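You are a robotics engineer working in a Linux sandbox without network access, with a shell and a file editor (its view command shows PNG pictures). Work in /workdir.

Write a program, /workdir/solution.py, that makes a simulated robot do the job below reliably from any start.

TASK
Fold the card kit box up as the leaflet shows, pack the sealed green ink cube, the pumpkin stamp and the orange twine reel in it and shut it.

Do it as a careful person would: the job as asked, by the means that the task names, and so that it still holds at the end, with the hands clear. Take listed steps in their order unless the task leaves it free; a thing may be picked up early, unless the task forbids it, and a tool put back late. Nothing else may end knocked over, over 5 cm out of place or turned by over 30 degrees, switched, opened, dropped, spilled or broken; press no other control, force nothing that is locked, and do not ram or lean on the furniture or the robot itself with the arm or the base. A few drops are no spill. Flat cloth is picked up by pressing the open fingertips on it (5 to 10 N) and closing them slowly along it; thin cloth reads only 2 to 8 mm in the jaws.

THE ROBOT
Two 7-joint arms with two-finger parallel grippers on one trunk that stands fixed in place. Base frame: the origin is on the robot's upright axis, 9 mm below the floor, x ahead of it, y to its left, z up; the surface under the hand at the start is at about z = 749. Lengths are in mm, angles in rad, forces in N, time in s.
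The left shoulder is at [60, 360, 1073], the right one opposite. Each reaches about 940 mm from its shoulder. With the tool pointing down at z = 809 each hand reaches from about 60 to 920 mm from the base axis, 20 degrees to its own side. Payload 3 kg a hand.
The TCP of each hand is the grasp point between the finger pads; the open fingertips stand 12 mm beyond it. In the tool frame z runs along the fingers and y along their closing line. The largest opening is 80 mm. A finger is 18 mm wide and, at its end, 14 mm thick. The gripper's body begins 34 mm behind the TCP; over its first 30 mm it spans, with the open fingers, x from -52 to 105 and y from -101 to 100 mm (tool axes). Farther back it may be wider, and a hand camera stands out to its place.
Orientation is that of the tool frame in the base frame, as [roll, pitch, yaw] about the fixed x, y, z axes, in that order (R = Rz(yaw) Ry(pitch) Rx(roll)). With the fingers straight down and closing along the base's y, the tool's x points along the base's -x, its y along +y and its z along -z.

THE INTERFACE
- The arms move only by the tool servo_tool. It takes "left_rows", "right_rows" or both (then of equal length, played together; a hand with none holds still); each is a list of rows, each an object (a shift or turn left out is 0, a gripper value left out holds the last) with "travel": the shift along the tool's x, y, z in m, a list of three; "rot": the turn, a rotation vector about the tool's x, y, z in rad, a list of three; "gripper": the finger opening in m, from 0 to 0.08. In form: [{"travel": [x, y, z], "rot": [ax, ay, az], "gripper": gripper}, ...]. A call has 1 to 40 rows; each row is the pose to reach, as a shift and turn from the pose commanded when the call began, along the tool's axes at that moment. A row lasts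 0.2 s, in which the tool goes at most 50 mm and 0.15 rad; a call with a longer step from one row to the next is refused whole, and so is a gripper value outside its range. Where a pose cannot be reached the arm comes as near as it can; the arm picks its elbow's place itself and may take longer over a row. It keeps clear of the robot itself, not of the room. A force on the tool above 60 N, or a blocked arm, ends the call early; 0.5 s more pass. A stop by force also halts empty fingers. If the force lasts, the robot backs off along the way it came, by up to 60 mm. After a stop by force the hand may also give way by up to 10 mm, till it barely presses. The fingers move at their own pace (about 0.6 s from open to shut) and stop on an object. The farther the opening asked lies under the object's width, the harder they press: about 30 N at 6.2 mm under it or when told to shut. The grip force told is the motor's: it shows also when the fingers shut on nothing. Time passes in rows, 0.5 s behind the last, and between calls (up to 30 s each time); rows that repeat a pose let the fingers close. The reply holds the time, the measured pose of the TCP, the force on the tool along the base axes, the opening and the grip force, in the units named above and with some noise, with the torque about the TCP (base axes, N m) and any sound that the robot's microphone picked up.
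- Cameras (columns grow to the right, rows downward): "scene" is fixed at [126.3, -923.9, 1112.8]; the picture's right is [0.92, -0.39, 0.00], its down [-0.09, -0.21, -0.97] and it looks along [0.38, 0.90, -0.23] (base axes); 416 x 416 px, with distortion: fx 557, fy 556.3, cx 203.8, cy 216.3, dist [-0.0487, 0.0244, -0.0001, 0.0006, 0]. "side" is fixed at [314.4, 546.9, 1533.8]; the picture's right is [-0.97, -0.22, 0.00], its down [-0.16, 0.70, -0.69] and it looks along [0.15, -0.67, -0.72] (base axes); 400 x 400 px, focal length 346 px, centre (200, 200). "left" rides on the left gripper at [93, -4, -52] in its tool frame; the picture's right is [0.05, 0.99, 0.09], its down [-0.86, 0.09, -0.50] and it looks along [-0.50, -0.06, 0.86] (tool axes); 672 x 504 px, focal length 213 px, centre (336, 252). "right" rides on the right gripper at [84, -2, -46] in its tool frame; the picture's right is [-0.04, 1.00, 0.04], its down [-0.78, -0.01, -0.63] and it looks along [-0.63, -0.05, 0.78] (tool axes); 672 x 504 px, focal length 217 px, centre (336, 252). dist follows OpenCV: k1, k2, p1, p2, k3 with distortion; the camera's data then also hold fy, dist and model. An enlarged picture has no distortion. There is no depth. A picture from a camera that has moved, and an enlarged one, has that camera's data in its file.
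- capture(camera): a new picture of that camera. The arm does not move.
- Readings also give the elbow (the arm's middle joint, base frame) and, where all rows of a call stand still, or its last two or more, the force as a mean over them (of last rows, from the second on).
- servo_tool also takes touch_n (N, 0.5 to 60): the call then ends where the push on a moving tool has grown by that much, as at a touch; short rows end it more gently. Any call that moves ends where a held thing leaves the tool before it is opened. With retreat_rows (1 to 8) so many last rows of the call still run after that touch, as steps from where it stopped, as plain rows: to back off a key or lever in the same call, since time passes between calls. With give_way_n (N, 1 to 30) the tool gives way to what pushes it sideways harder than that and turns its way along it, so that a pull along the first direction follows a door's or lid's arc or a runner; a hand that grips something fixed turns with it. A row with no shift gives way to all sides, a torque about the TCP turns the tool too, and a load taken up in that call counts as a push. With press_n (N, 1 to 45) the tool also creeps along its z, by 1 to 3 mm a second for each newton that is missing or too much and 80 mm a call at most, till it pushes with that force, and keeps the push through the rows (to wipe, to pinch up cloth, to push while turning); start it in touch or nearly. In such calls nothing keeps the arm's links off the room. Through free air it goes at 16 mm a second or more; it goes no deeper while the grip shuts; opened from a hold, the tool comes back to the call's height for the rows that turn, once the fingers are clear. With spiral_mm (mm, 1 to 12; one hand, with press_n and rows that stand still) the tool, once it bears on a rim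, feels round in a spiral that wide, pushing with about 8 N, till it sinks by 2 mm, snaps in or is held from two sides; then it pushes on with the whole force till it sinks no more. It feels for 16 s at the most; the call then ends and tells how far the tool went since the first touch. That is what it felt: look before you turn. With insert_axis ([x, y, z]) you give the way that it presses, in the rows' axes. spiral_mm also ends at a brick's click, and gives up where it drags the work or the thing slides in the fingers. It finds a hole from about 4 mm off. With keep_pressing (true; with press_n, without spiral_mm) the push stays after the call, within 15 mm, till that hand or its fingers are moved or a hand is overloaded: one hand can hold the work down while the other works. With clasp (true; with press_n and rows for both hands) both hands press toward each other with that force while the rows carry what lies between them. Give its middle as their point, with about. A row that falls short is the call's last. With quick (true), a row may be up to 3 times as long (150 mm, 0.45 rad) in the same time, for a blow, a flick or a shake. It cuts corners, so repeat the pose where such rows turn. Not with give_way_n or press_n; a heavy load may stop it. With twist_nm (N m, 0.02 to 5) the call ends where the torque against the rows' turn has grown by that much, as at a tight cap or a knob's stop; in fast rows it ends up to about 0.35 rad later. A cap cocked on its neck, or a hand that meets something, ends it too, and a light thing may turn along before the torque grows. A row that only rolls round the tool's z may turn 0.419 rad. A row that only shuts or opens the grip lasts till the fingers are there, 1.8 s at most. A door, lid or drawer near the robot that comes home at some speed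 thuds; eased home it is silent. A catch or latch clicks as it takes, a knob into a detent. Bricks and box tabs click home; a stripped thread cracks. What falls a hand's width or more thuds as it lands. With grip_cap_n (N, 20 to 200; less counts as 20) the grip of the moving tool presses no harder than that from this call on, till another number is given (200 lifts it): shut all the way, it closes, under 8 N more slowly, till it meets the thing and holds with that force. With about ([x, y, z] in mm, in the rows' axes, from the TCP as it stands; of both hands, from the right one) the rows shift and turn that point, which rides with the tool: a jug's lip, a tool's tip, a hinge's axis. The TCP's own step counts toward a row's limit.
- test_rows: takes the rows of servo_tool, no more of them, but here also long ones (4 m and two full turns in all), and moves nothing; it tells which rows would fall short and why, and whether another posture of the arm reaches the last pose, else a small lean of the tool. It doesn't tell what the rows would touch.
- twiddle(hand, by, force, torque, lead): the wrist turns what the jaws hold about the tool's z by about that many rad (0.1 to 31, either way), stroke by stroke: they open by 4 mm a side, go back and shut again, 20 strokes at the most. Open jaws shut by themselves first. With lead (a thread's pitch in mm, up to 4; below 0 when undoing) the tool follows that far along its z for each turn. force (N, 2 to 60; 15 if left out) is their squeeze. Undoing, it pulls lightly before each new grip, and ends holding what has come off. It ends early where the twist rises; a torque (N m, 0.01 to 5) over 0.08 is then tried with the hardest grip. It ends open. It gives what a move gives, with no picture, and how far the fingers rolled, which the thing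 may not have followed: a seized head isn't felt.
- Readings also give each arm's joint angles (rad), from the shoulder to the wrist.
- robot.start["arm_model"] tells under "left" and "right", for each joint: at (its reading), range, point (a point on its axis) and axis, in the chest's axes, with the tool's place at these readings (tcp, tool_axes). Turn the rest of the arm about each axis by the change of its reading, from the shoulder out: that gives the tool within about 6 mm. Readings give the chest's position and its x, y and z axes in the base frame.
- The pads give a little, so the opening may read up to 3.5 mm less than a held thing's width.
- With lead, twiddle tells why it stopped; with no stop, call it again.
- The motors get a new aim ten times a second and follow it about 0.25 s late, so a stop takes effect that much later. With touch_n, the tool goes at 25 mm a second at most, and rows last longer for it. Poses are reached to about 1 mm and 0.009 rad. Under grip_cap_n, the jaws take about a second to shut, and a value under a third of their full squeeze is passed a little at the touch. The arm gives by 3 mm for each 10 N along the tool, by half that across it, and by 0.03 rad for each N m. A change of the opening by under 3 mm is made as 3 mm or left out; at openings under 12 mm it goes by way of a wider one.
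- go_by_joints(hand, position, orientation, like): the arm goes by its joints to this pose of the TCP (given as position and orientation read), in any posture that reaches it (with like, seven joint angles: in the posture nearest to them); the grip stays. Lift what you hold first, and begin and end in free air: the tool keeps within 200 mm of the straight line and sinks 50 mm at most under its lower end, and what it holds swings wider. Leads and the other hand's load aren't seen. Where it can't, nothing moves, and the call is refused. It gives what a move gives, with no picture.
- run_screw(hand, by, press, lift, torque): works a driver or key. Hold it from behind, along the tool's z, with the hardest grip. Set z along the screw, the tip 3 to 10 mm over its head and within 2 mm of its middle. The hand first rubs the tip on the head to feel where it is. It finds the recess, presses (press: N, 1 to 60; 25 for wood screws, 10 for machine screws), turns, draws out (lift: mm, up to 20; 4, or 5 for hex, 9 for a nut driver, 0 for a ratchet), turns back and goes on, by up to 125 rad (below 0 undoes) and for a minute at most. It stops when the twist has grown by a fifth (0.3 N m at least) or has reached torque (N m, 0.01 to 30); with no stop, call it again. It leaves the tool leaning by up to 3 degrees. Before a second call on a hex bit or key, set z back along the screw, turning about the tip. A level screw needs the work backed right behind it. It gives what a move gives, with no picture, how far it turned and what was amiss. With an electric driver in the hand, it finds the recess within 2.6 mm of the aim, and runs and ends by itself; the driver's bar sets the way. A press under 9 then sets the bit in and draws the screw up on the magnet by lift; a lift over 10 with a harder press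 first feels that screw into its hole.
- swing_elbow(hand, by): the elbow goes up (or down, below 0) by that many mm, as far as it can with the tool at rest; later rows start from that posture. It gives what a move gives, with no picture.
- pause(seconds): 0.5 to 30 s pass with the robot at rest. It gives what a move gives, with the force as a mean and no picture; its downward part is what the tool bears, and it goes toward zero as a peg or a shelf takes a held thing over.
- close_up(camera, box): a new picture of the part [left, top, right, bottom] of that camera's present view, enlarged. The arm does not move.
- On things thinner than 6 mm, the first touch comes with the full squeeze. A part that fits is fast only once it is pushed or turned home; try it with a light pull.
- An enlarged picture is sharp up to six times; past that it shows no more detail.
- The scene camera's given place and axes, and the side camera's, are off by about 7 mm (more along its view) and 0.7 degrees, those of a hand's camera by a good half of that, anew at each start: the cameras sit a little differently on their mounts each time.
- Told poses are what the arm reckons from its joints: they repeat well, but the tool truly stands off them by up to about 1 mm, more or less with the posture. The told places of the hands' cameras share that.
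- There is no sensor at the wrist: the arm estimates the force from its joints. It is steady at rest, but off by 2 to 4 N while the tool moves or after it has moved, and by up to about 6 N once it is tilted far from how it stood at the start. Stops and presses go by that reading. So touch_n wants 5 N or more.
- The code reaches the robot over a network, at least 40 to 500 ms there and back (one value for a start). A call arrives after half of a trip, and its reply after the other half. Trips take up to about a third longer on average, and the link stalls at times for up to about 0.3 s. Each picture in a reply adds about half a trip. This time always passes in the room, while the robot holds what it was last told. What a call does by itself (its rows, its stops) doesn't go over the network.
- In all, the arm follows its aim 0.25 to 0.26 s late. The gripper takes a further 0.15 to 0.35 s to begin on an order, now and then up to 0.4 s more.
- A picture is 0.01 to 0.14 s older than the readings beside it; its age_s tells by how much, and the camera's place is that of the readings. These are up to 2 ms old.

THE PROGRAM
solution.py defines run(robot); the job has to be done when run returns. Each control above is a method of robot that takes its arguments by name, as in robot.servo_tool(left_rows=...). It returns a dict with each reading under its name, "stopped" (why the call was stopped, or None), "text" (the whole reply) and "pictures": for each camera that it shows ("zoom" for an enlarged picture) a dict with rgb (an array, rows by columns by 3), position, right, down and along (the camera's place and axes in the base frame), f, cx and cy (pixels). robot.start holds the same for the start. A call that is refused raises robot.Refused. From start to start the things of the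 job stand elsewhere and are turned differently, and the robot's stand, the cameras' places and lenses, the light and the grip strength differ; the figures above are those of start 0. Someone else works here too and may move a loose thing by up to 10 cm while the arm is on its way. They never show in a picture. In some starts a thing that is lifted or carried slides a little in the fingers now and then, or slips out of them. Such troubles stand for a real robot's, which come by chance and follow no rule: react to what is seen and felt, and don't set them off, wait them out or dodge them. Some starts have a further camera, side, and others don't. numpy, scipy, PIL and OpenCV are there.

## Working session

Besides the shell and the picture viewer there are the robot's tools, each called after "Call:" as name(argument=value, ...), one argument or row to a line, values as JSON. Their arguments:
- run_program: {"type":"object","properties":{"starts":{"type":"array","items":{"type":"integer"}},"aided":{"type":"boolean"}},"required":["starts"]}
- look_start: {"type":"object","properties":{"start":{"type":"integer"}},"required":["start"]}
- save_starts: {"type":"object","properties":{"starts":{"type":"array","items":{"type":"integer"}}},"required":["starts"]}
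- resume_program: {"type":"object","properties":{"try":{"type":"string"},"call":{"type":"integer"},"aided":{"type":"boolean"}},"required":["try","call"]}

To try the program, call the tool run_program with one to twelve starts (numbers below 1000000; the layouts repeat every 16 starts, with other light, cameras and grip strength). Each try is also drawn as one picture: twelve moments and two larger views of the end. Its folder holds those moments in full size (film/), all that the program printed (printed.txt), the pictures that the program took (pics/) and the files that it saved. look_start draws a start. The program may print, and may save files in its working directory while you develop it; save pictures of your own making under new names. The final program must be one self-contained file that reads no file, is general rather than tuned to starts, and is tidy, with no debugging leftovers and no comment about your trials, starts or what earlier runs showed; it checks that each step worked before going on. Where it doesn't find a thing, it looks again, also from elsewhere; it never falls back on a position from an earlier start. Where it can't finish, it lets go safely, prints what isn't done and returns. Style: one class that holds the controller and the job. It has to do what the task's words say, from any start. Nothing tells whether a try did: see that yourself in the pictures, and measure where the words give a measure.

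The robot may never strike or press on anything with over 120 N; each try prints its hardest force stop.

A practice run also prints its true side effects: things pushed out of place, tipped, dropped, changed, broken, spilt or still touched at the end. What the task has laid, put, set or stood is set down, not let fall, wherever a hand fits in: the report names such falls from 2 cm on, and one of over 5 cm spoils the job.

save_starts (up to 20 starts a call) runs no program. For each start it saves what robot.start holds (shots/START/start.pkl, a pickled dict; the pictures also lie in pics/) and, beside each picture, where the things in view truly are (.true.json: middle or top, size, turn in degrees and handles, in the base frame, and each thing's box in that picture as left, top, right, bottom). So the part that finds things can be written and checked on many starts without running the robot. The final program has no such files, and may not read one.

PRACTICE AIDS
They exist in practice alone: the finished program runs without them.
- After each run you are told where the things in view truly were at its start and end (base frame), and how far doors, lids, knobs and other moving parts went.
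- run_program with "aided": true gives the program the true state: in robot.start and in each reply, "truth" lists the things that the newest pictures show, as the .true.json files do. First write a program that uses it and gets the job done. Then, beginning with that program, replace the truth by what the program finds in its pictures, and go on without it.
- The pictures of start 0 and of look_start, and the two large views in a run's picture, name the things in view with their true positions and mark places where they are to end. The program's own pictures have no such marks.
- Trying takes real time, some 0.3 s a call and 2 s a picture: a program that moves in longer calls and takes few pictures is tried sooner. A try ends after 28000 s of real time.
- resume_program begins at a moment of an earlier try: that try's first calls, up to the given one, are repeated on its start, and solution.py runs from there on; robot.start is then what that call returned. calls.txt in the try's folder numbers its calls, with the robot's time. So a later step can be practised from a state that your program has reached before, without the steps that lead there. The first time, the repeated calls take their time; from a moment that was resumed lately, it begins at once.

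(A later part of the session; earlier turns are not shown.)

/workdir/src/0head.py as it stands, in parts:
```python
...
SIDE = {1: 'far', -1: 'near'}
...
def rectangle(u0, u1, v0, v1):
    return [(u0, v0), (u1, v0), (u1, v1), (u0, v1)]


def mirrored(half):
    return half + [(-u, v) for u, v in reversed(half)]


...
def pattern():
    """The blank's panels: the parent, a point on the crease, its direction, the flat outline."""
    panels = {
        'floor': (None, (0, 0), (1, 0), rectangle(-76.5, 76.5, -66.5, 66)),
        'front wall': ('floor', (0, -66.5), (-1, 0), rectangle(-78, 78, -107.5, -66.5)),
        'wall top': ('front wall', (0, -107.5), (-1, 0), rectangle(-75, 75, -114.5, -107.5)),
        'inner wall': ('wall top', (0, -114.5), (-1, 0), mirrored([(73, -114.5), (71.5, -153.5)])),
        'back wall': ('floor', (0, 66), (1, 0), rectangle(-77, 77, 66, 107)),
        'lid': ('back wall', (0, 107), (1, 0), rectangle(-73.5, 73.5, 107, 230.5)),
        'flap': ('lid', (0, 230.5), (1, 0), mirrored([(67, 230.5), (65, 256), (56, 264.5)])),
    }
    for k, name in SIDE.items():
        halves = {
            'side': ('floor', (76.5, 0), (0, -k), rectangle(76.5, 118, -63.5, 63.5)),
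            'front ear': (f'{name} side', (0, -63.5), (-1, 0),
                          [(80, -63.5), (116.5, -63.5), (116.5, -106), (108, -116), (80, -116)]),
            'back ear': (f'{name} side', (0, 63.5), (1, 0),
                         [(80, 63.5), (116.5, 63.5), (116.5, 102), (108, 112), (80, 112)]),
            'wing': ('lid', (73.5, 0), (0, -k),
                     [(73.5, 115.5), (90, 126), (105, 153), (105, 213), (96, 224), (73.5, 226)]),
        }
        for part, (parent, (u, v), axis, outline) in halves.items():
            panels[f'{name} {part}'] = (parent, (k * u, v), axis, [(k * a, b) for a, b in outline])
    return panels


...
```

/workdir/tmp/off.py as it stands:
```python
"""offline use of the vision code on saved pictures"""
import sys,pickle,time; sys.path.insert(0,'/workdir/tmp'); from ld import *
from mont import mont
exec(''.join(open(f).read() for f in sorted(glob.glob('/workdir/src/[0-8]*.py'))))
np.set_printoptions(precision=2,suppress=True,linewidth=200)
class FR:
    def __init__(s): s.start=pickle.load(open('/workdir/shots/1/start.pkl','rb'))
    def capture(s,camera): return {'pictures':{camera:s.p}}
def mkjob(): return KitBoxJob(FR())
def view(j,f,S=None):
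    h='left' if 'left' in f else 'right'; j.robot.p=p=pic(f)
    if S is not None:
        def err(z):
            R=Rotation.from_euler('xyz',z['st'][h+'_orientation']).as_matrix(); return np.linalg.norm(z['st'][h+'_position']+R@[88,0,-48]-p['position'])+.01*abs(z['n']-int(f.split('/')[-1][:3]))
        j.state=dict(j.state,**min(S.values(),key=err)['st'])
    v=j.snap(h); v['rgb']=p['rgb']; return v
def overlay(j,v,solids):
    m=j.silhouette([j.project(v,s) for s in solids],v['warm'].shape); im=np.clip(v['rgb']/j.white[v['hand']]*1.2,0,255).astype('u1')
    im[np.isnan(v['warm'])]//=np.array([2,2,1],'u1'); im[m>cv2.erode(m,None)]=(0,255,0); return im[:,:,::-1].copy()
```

View /workdir/tmp/a.png

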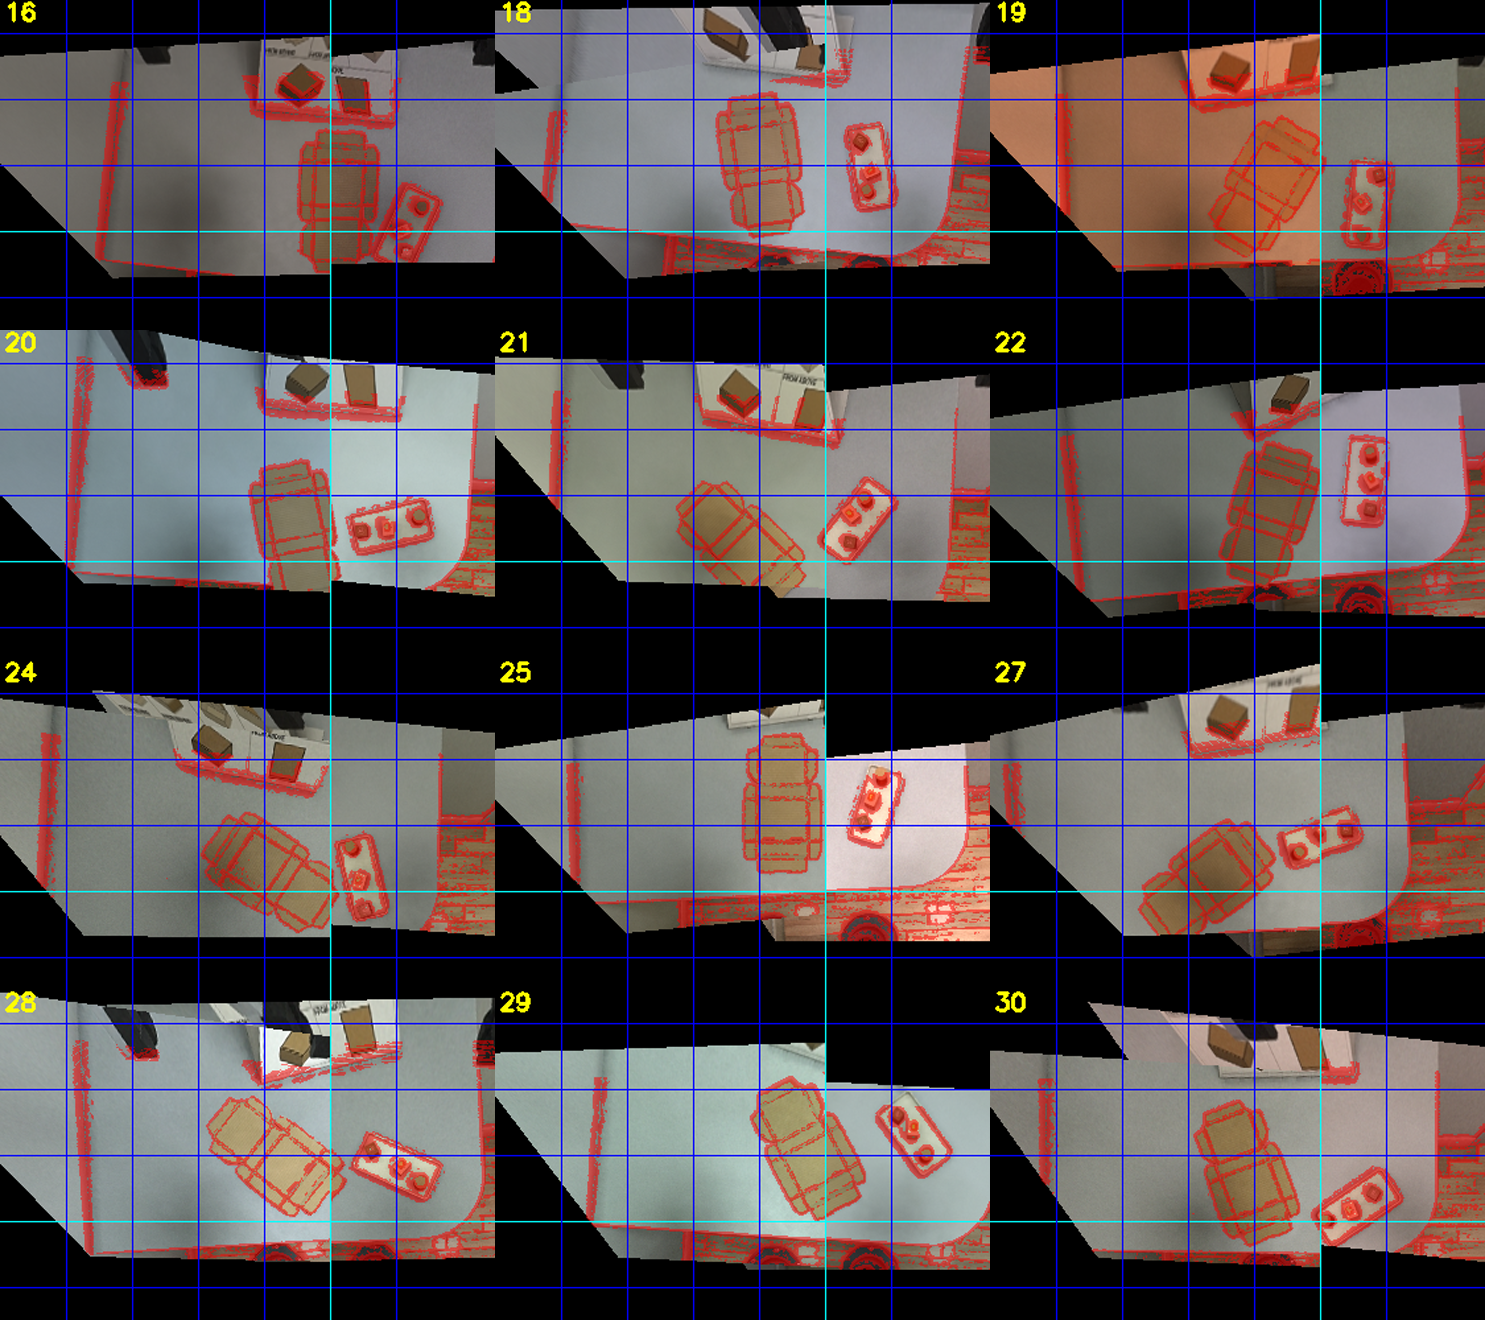

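```bash
cd /workdir && rm tmp/a.png; python3 tmp/t3.py 2>&1 | tail -20
```

```text
/workdir/tmp/t3.py:17: RuntimeWarning: Mean of empty slice
  a=np.nan_to_num(np.nanmean(acc,0)); np.save('tmp/avg.npy',a); a=cv2.resize(np.clip(a*140,0,255).astype('u1')[:,:,::-1],None,fx=1.75,fy=1.75)
16 [ 7. -5.  0.] 0.88 tray [ 4. -2.] 6.0 0.54 fit [ 1.79 -0.81 -0.4 ] 0.87 [ 0.07 -0.4   4.01  0.12 -0.09 -0.2 ] t 0.2 0.3 0.4
18 [ 8. -3. -1.] 0.92 tray [ 8. -6.] 1.0 0.75 fit [1.66 0.27 0.57] 0.86 [-0.18  0.27  0.12 -0.15 -0.38  0.05] t 0.2 0.3 0.4
19 [ 7. -1.  0.] 0.87 tray [ 230. -382.] -84.0 0.64 fit [ 0.46  0.49 -0.32] 0.83 [ 1.04 -1.03 -5.98  0.24 -0.03 -0.1 ] t 0.2 0.3 0.4
20 [ 3. -1. -1.] 0.84 tray [ 2. -2.] -1.0 0.67 fit [ 1.52  0.05 -0.01] 0.81 [-0.69 -2.24 -1.95 -0.45  0.09  0.09] t 0.2 0.3 0.4
21 [-1.  4.  1.] 0.85 tray [ -1. -10.] -1.0 0.56 fit [-0.99 -1.65  0.53] 0.88 [ 2.13 -0.43  0.72 -0.43 -0.06 -0.33] t 0.2 0.3 0.4
22 [ 6. -2. -1.] 0.89 tray [ 6. -5.] -1.0 0.65 fit [ 1.04 -0.66  0.15] 0.85 [-1.33 -0.21 -3.2  -0.22  0.43 -0.01] t 0.2 0.3 0.4
24 [-9.  0.  1.] 0.92 tray [-2. -3.] 1.0 0.56 fit [ 0.38  0.7  -0.24] 0.89 [ 1.99 -1.84  5.67 -0.8   0.15 -0.04] t 0.2 0.3 0.4
25 [-13.   0.  -2.] 0.88 tray [-333.  691.] -73.0 0.63 fit [-1.66  0.47 -0.09] 0.86 [ 0.29  0.45  0.78 -0.77  0.12  0.07] t 0.2 0.3 0.4
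27 [5. 6. 3.] 0.90 tray [9. 8.] -2.0 0.58 fit [ 1.46 -0.21  0.64] 0.85 [-2.07  1.56  2.25 -0.1   0.64 -0.1 ] t 0.2 0.3 0.4
28 [ 0.  0. -1.] 0.90 tray [ 5. -2.] 0.0 0.63 fit [-0.16 -1.88  0.72] 0.89 [ -5.91   0.41 -10.19   0.    -0.23  -0.02] t 0.2 0.3 0.4
29 [-3.  0. -1.] 0.90 tray [ 6. -3.] 2.0 0.58 fit [-1.35 -0.75  0.46] 0.86 [-1.91  1.46  0.52 -0.12 -0.12 -0.07] t 0.2 0.3 0.4
30 [-2. -5.  2.] 0.90 tray [ -3. -10.] -2.0 0.59 fit [-1.21 -0.5   0.3 ] 0.88 [3.14 3.98 0.15 0.24 0.54 0.14] t 0.2 0.3 0.4
```

View /workdir/tmp/a.png

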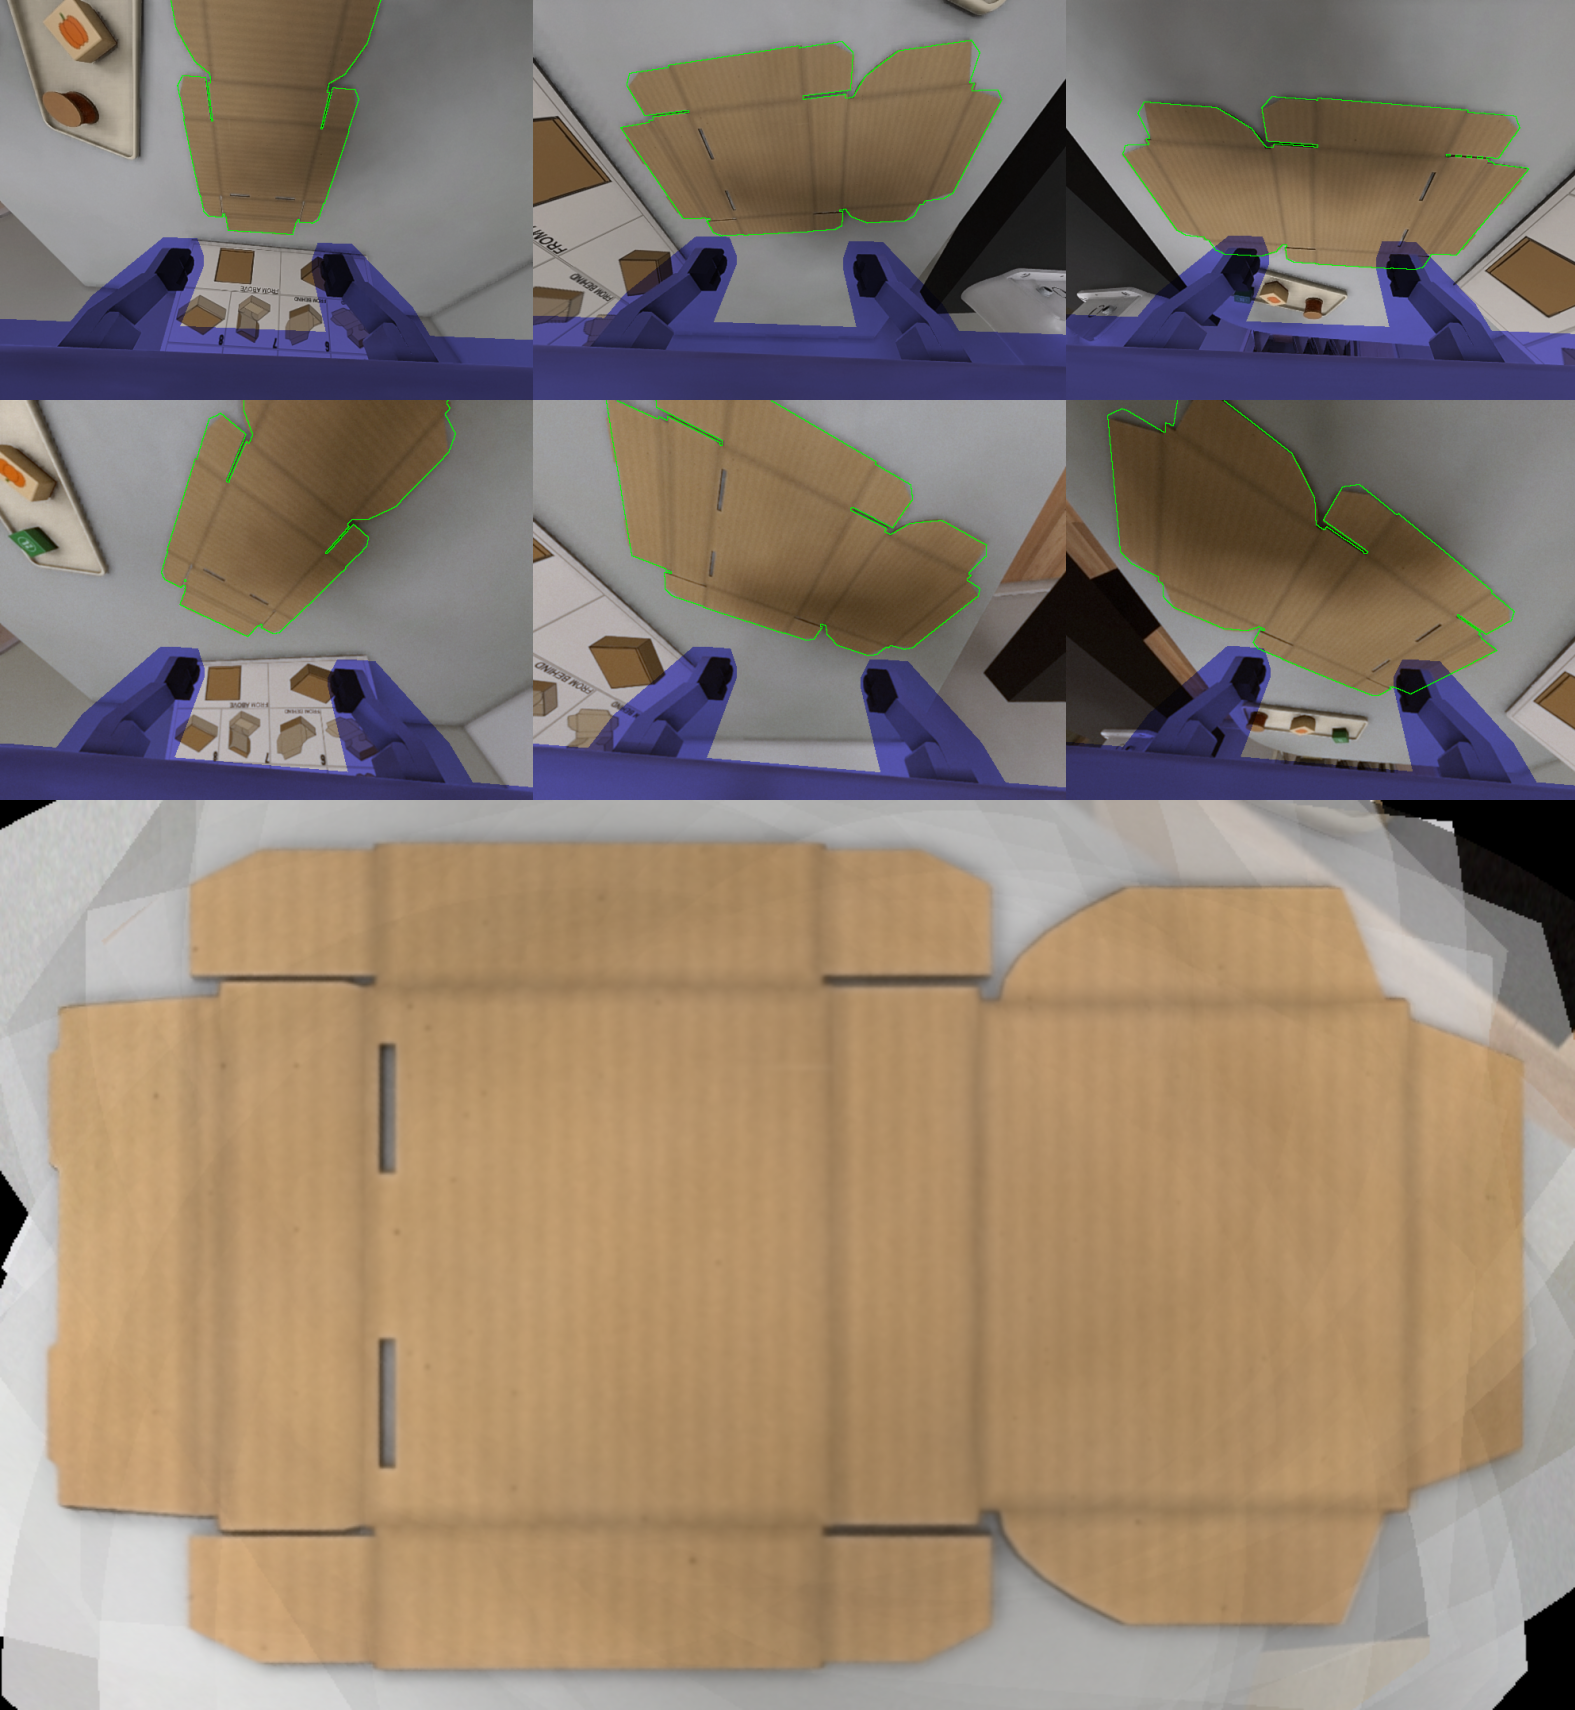

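```bash
cd /workdir && python3 - <<'E'
import re
s=open('src/0head.py').read()
a=s.index("    panels = {\n"); b=s.index("        for part, (parent")
s=s[:a]+'''    panels = {
        'floor': (None, (0, 0), (1, 0), rectangle(-76.5, 76.5, -66.5, 66)),
        'front wall': ('floor', (0, -66.5), (-1, 0), rectangle(-78.5, 78.5, -108.5, -66.5)),
        'wall top': ('front wall', (0, -107.5), (-1, 0), rectangle(-74.5, 74.5, -114.5, -107.5)),
        'inner wall': ('wall top', (0, -114.5), (-1, 0), mirrored([(74, -114.5), (71, -154.5)])),
        'back wall': ('floor', (0, 66), (1, 0), rectangle(-77, 77, 66, 108.5)),
        'lid': ('back wall', (0, 107), (1, 0), rectangle(-73.5, 73.5, 107, 231)),
        'flap': ('lid', (0, 230.5), (1, 0), mirrored([(67.5, 230.5), (55.5, 263.5)])),
    }
    for k, name in SIDE.items():
        halves = {
            'side': ('floor', (76.5, 0), (0, -k), rectangle(76.5, 118, -64, 64)),
            'front ear': (f'{name} side', (0, -63.5), (-1, 0),
                          [(80, -63.5), (116, -63.5), (116, -96), (106, -117), (80, -117)]),
            'back ear': (f'{name} side', (0, 63.5), (1, 0),
                         [(80, 63.5), (116, 63.5), (116, 91), (106, 112), (80, 112)]),
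            'tab': ('inner wall', (0, -154.5), (-1, 0), rectangle(26, 58, -157.5, -154)),
            'wing': ('lid', (73.5, 0), (0, -k), [(73.5, 114.5), (82, 118), (93, 129.5),
                                                 (105.3, 150.5), (105.3, 212), (73.5, 224)]),
        }
'''+s[b:]
open('src/0head.py','w').write(s)
E
python3 tmp/t3.py 2>&1 | sed -E 's/tray.*fit//' | tail -12; cat runs/0*/printed.txt | grep '^  !' | sed -E 's/[0-9.]+/N/g' | cut -c1-330 | sort | uniq -c | sort -rn | head -14; tmp/p 58 | tail -90 | cut -c1-150
```

```text
16 [ 3. -5.  0.] 0.88  [ 0.66 -0.79 -0.43] 1.00 [-0.04 -0.31  4.04  0.14 -0.09 -0.16] t 0.2 0.3 0.5
18 [ 4. -3. -1.] 0.93  [0.6  0.09 0.57] 1.00 [-0.25  0.42  0.15 -0.13 -0.39  0.1 ] t 0.2 0.3 0.5
19 [ 7. -1.  0.] 0.87  [-0.86  0.92 -0.42] 0.98 [ 0.64 -0.95 -6.13  0.3  -0.06  0.08] t 0.2 0.3 0.5
20 [ 3. -1. -1.] 0.85  [ 0.56 -0.03  0.13] 0.88 [-0.58 -2.24 -1.87 -0.44  0.1  -0.01] t 0.2 0.3 0.5
21 [3. 4. 1.] 0.86  [-0.27  0.04 -0.15] 1.00 [ 2.74  0.23  1.55 -0.3  -0.44  0.24] t 0.2 0.3 0.5
22 [ 2. -2. -1.] 0.90  [-0.01 -0.43  0.14] 0.97 [-1.46 -0.24 -3.27 -0.22  0.41  0.04] t 0.2 0.3 0.5
24 [-9.  0.  1.] 0.92  [-0.32 -0.18 -0.03] 1.00 [ 1.65 -1.71  5.82 -0.75  0.24 -0.19] t 0.2 0.3 0.5
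25 [-9.  0. -2.] 0.89  [-0.59  0.62 -0.25] 1.00 [ 0.11  0.79  0.79 -0.66  0.1   0.19] t 0.2 0.3 0.5
27 [5. 6. 3.] 0.90  [0.84 0.31 0.55] 0.93 [-1.44  1.65  2.41 -0.02  0.48 -0.04] t 0.2 0.3 0.5
28 [ 4.  0. -1.] 0.91  [ 0.33 -1.2   0.6 ] 1.00 [ -5.51   0.31 -10.05   0.02  -0.34   0.01] t 0.2 0.3 0.5
29 [-3.  0. -1.] 0.91  [-0.08  0.19  0.17] 1.00 [-1.83  1.17  0.96 -0.17 -0.22  0.16] t 0.2 0.3 0.5
30 [-2. -5.  2.] 0.91  [-0.27 -0.07  0.17] 1.00 [3.32 4.1  0.24 0.27 0.48 0.22] t 0.2 0.3 0.5
     11   ! ['stops so far: N, the hardest at N N']
      8   ! ['stopped in row N (left hand): the force on the tool passed its limit at N N (the readings are from after the stop); the commanded pose is now the measured one']
      4   ! ['left hand out of reach, approached as far as the arm can: row N (row N: the arm would meet the other arm; short by N mm and N rad)']
      3   ! ['right hand out of reach, approached as far as the arm can: row N (row N: the arm would meet the other arm; short by N mm and N rad)']
      3   ! ["stopped in row N (left hand): the force on the tool changed by as much as was asked; the commanded pose now lies on the row's line, as far along as the tool got"]
      2   ! ['stops so far: N, the hardest at N N', 'stopped in row N (left hand): the force on the tool passed its limit at N N (the readings are from after the stop); the commanded pose is now the measured one']
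      2   ! ['stopped in row N (right hand): the force on the tool passed its limit at N N (the readings are from after the stop); the commanded pose is now the measured one']
      1   ! ['the right wrist leant on something, up to N N', 'stops so far: N, the hardest at N N', 'stopped in row N (right hand): the force on the tool passed its limit at N N (the readings are from after the stop); the commanded pose is now the measured one']
      1   ! ['stopped in row N (right hand): the held thing left the tool; the commanded pose is now the measured one']
      1   ! ['right hand out of reach, approached as far as the arm can: row N (row N: the arm would meet the other arm; short by N mm and N rad)', 'stops so far: N, the hardest at N N']
      1   ! ['heard: click, click']
      1   ! ["stopped in row N (right hand): the force on the tool changed by as much as was asked; the commanded pose now lies on the row's line, as far along as the tool got"]
151 ear: l[50 35 36] F[-0 1 -0] g0 | Rs=88 Ls=88 Rfe=91 Lfe=91 Rbe=163 Lbe=90 fw=91 wt=80 iw=99 box[529, 208, 737],2,0
152 rel: l[29 96 92] F[0 -0 -0] g0 | Rfe=91 Rbe=88
155 pulled: r[ 0 -107 26] F[-1 0 -0] g80 | Rfe=90 Lfe=90 Rbe=87 Lbe=90 fw=89 wt=80 iw=99 box[531, 148, 737],2,0
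158 look: | 
161 press: r[ 0 -74 54 ] F[1 0 25] g69 | bw=-0
162 press: r[ 0 -74 53] F[0 0 35] g69 rot1 | 
163 place: l[-0 237 104] F[-0 0 0] g0 | lid=0 box[531, 147, 737],2,0
166 hover 1: l[ 0 232 16] F[-0 0 -1] g74 | 
167 pre: l[ 0 226 16] F[0 5 -0] g74 | 
168 pre: l[ 0 225 16] F[0 16 -1] g76 | lid=0
169 p1: l[ 0 213 26] F[-0 14 7] g76 | Rfe=91 Lfe=91 fw=91 wt=80 iw=99 lid=0 fl=38 box[531, 145, 737],2,0
170 rest: l[-0 229 17 ] F[2 -0 0] g74 | Rfe=91 fl=15
171 p2: l[ 0 191 27 ] F[0 2 4] g74 | fw=91 bw=-0 Rw=0 Lw=0 fl=91
172 narrow: l[ 0 225 34] F[1 1 1] g10 | fl=89
173 pinch: l[ 0 227 33] F[2 0 3] g2 | fl=90
174 raise: l[-0 205 114] F[1 1 -0] g2 | lid=14 fl=57
175 raise: l[ 0 145 175] F[1 0 -0] g2 | lid=12 fl=28
176 raise: l[ 0 42 196 ] F[1 2 -0] g2 | lid=9 fl=-9 box[531, 146, 737],2,0
178 look: | fl=-9
179 lower: l[-0 228 33] F[-1 2 0] g2 | lid=-1 fl=90 box[531, 145, 737],2,0
180 open: l[ 0 228 33] F[-0 -0 -0] g39 | fl=51
181 rel: l[ 0 286 124] F[0 -0 0 ] g49 | Rbe=88 fw=91 lid=-2 fl=37 box[531, 146, 737],2,0
182 place: l[ 0 282 101] F[-0 0 -0] g49 | fw=91
186 press: r[-0 134 17] F[-1 -2 23] g60 | Rbe=87 bw=9 lid=0 fl=36 box[531, 146, 748],2,9
187 press: r[-0 134 17] F[-0 0 34] g60 | lid=0 Lw=0
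189 over: l[ 0 221 16] F[-0 3 10] g49 | Rw=0 fl=170
190 rel: l[-0 271 80] F[-0 0 -0] g49 | fl=92
193 hover 1: l[72 204 16 ] F[2 -1 1] g73 | fl=92
194 pre: l[66 204 16] F[12 -0 0] g74 | Rw=1
195 pre: l[65 205 17] F[15 -0 -0] g75 | Rw=3
196 pre: l[64 205 17] F[17 -0 -0] g75 | Rw=4 box[531, 146, 748],3,10
197 p1: l[57 206 36] F[15 -0 4] g75 rot1 | bw=10 Rw=39
198 rest: l[69 204 17] F[-0 0 0] g73 | Rw=15
199 p2: l[34 207 37] F[6 -2 1] g74 | Rw=89
200 rel: l[65 207 84] F[0 0 1] g73 | Rw=44
203 hover 1: l[-73 204 16] F[-1 -0 -0] g73 | Rbe=87
204 pre: l[-68 204 16] F[-16 1 3] g75 | Lw=0 box[531, 145, 748],2,10
205 p1: l[-62 204 32 ] F[-18 2 3] g75 rot1 | Lw=30
206 rest: l[-74 204 17] F[0 -0 1 ] g73 | Lw=10
207 p2: l[-38 206 35] F[-6 -1 2] g74 | Lw=86
208 rel: l[-65 207 84] F[-0 0 -1] g73 | Lw=43
212 look: | bw=10 lid=0 box[531, 144, 737],2,0
215 press: r[ 0 -75 53] F[1 0 25] g69 | fw=89 box[531, 144, 738],2,1
216 press: r[ 0 -75 53] F[-1 -1 34] g69 rot1 | fw=89 box[531, 144, 737],2,0
218 raise: l[ 0 229 62] F[0 -0 -1 ] g69 | 
219 raise: l[-0 201 88] F[-1 5 2] g69 | Rfe=90 Lfe=90 fw=90 wt=80 iw=98 lid=2 box[531, 143, 737],2,0
220 raise: l[-0 140 104] F[2 1 0] g69 | Lfe=90 bw=57 lid=4
221 raise: l[-0 97 97] F[-0 3 4] g69 | Rfe=90 Lfe=90 Rbe=88 fw=89 wt=80 iw=98 bw=75 lid=10 fl=93
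222 raise: l[0 72 84] F[-0 3 -0] g69 | Rfe=90 Lfe=90 Rbe=90 Lbe=90 fw=90 bw=91 lid=12 fl=93
223 raise: l[0 56 77] F[2 7 1] g69 | Rfe=91 Lfe=91 Rbe=93 Lbe=93 fw=90 bw=91 lid=39 fl=92 box[531, 143, 739],2,2
225 rel: l[-0 162 77] F[1 -0 -0] g69 | Rfe=90 Lfe=90 fw=90 wt=81 iw=98 bw=45 lid=18 fl=92 box[530, 143, 737],2,0
227 look: | Lfe=90 fw=90 box[531, 143, 737],2,0
230 press: r[ 0 -75 53] F[1 0 13] g69 | Rfe=90 Lfe=90 fw=89 bw=45 box[531, 143, 738],2,1
231 press: r[ 0 -75 53] F[0 1 18 ] g69 | box[531, 143, 737],2,0
232 shut: l[76 53 121] F[1 1 -0] g55 | Rbe=89 fw=89 lid=26 box[531, 143, 738],2,1
233 shut: l[78 9 110] F[0 1 -0] g55 | Rfe=91 Lfe=91 Rbe=90 fw=90 lid=42 box[531, 143, 741],2,3
235 R round: r[-111 -55 108] F[-1 -1 -0] g80 | Rfe=90 Lfe=90 Rbe=90 bw=91 lid=35 box[529, 128, 737],-2,0
237 look: | lid=34
238 clamp: l[60 8 111] F[-0 -1 0 ] g55 r[-95 -55 108] F[-1 0 -0] g80 | Rbe=88 Lbe=90 bw=57 lid=20 Lw=42 fl=92 box[519, 40, 737],-13,0
239 clamp: l[43 8 111] F[0 2 -0] g55 r[-79 -55 108] F[-2 -1 0] g80 | Rbe=87 bw=56 lid=21 Lw=39 box[511, 36, 737],-18,0
240 down: l[43 -0 100 ] F[-0 1 0] g55 r[-80 -61 95] F[-1 1 5] g80 | Rbe=87 bw=39 lid=51 Lw=40 box[502, 31, 742],-24,3
241 down: l[43 -6 86] F[0 0 2] g55 r[-80 -64 79] F[-2 0 4] g80 | bw=35 lid=78 Lw=44 box[496, 32, 764],-29,22
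242 down: l[43 -8 76] F[-0 0 1] g55 r[-80 -62 69] F[-3 -0 7] g80 | Rbe=87 bw=20 lid=91 Lw=44 box[491, 30, 763],-31,21
243 down: l[44 -10 71] F[0 0 7] g55 r[-80 -62 67] F[-3 -3 19] g80 rot3 | bw=20 lid=93 Lw=36 box[492, 29, 760],-31,20
244 open: l[55 -10 68] F[-0 -0 1 ] g55 r[-106 -64 59] F[-1 -0 3] g80 | fw=89 bw=12 lid=101 Lw=36 box[481, 28, 766],-35,17
246 home: l[59 -15 44] F[0 0 2 ] g55 | bw=40 lid=59 Lw=37 box[477, 16, 743],-35,4
248 look: | lid=59 box[476, 16, 743],-35,4
249 L off: l[59 -15 52] F[0 0 -0] g55 | Lbe=90 lid=58 box[476, 15, 743],-34,4
250 L off: l[59 -16 82] F[1 1 -2 ] g55 | Ls=88 bw=40 lid=57 Rw=44 box[475, 14, 743],-34,4
252 look: | 
```

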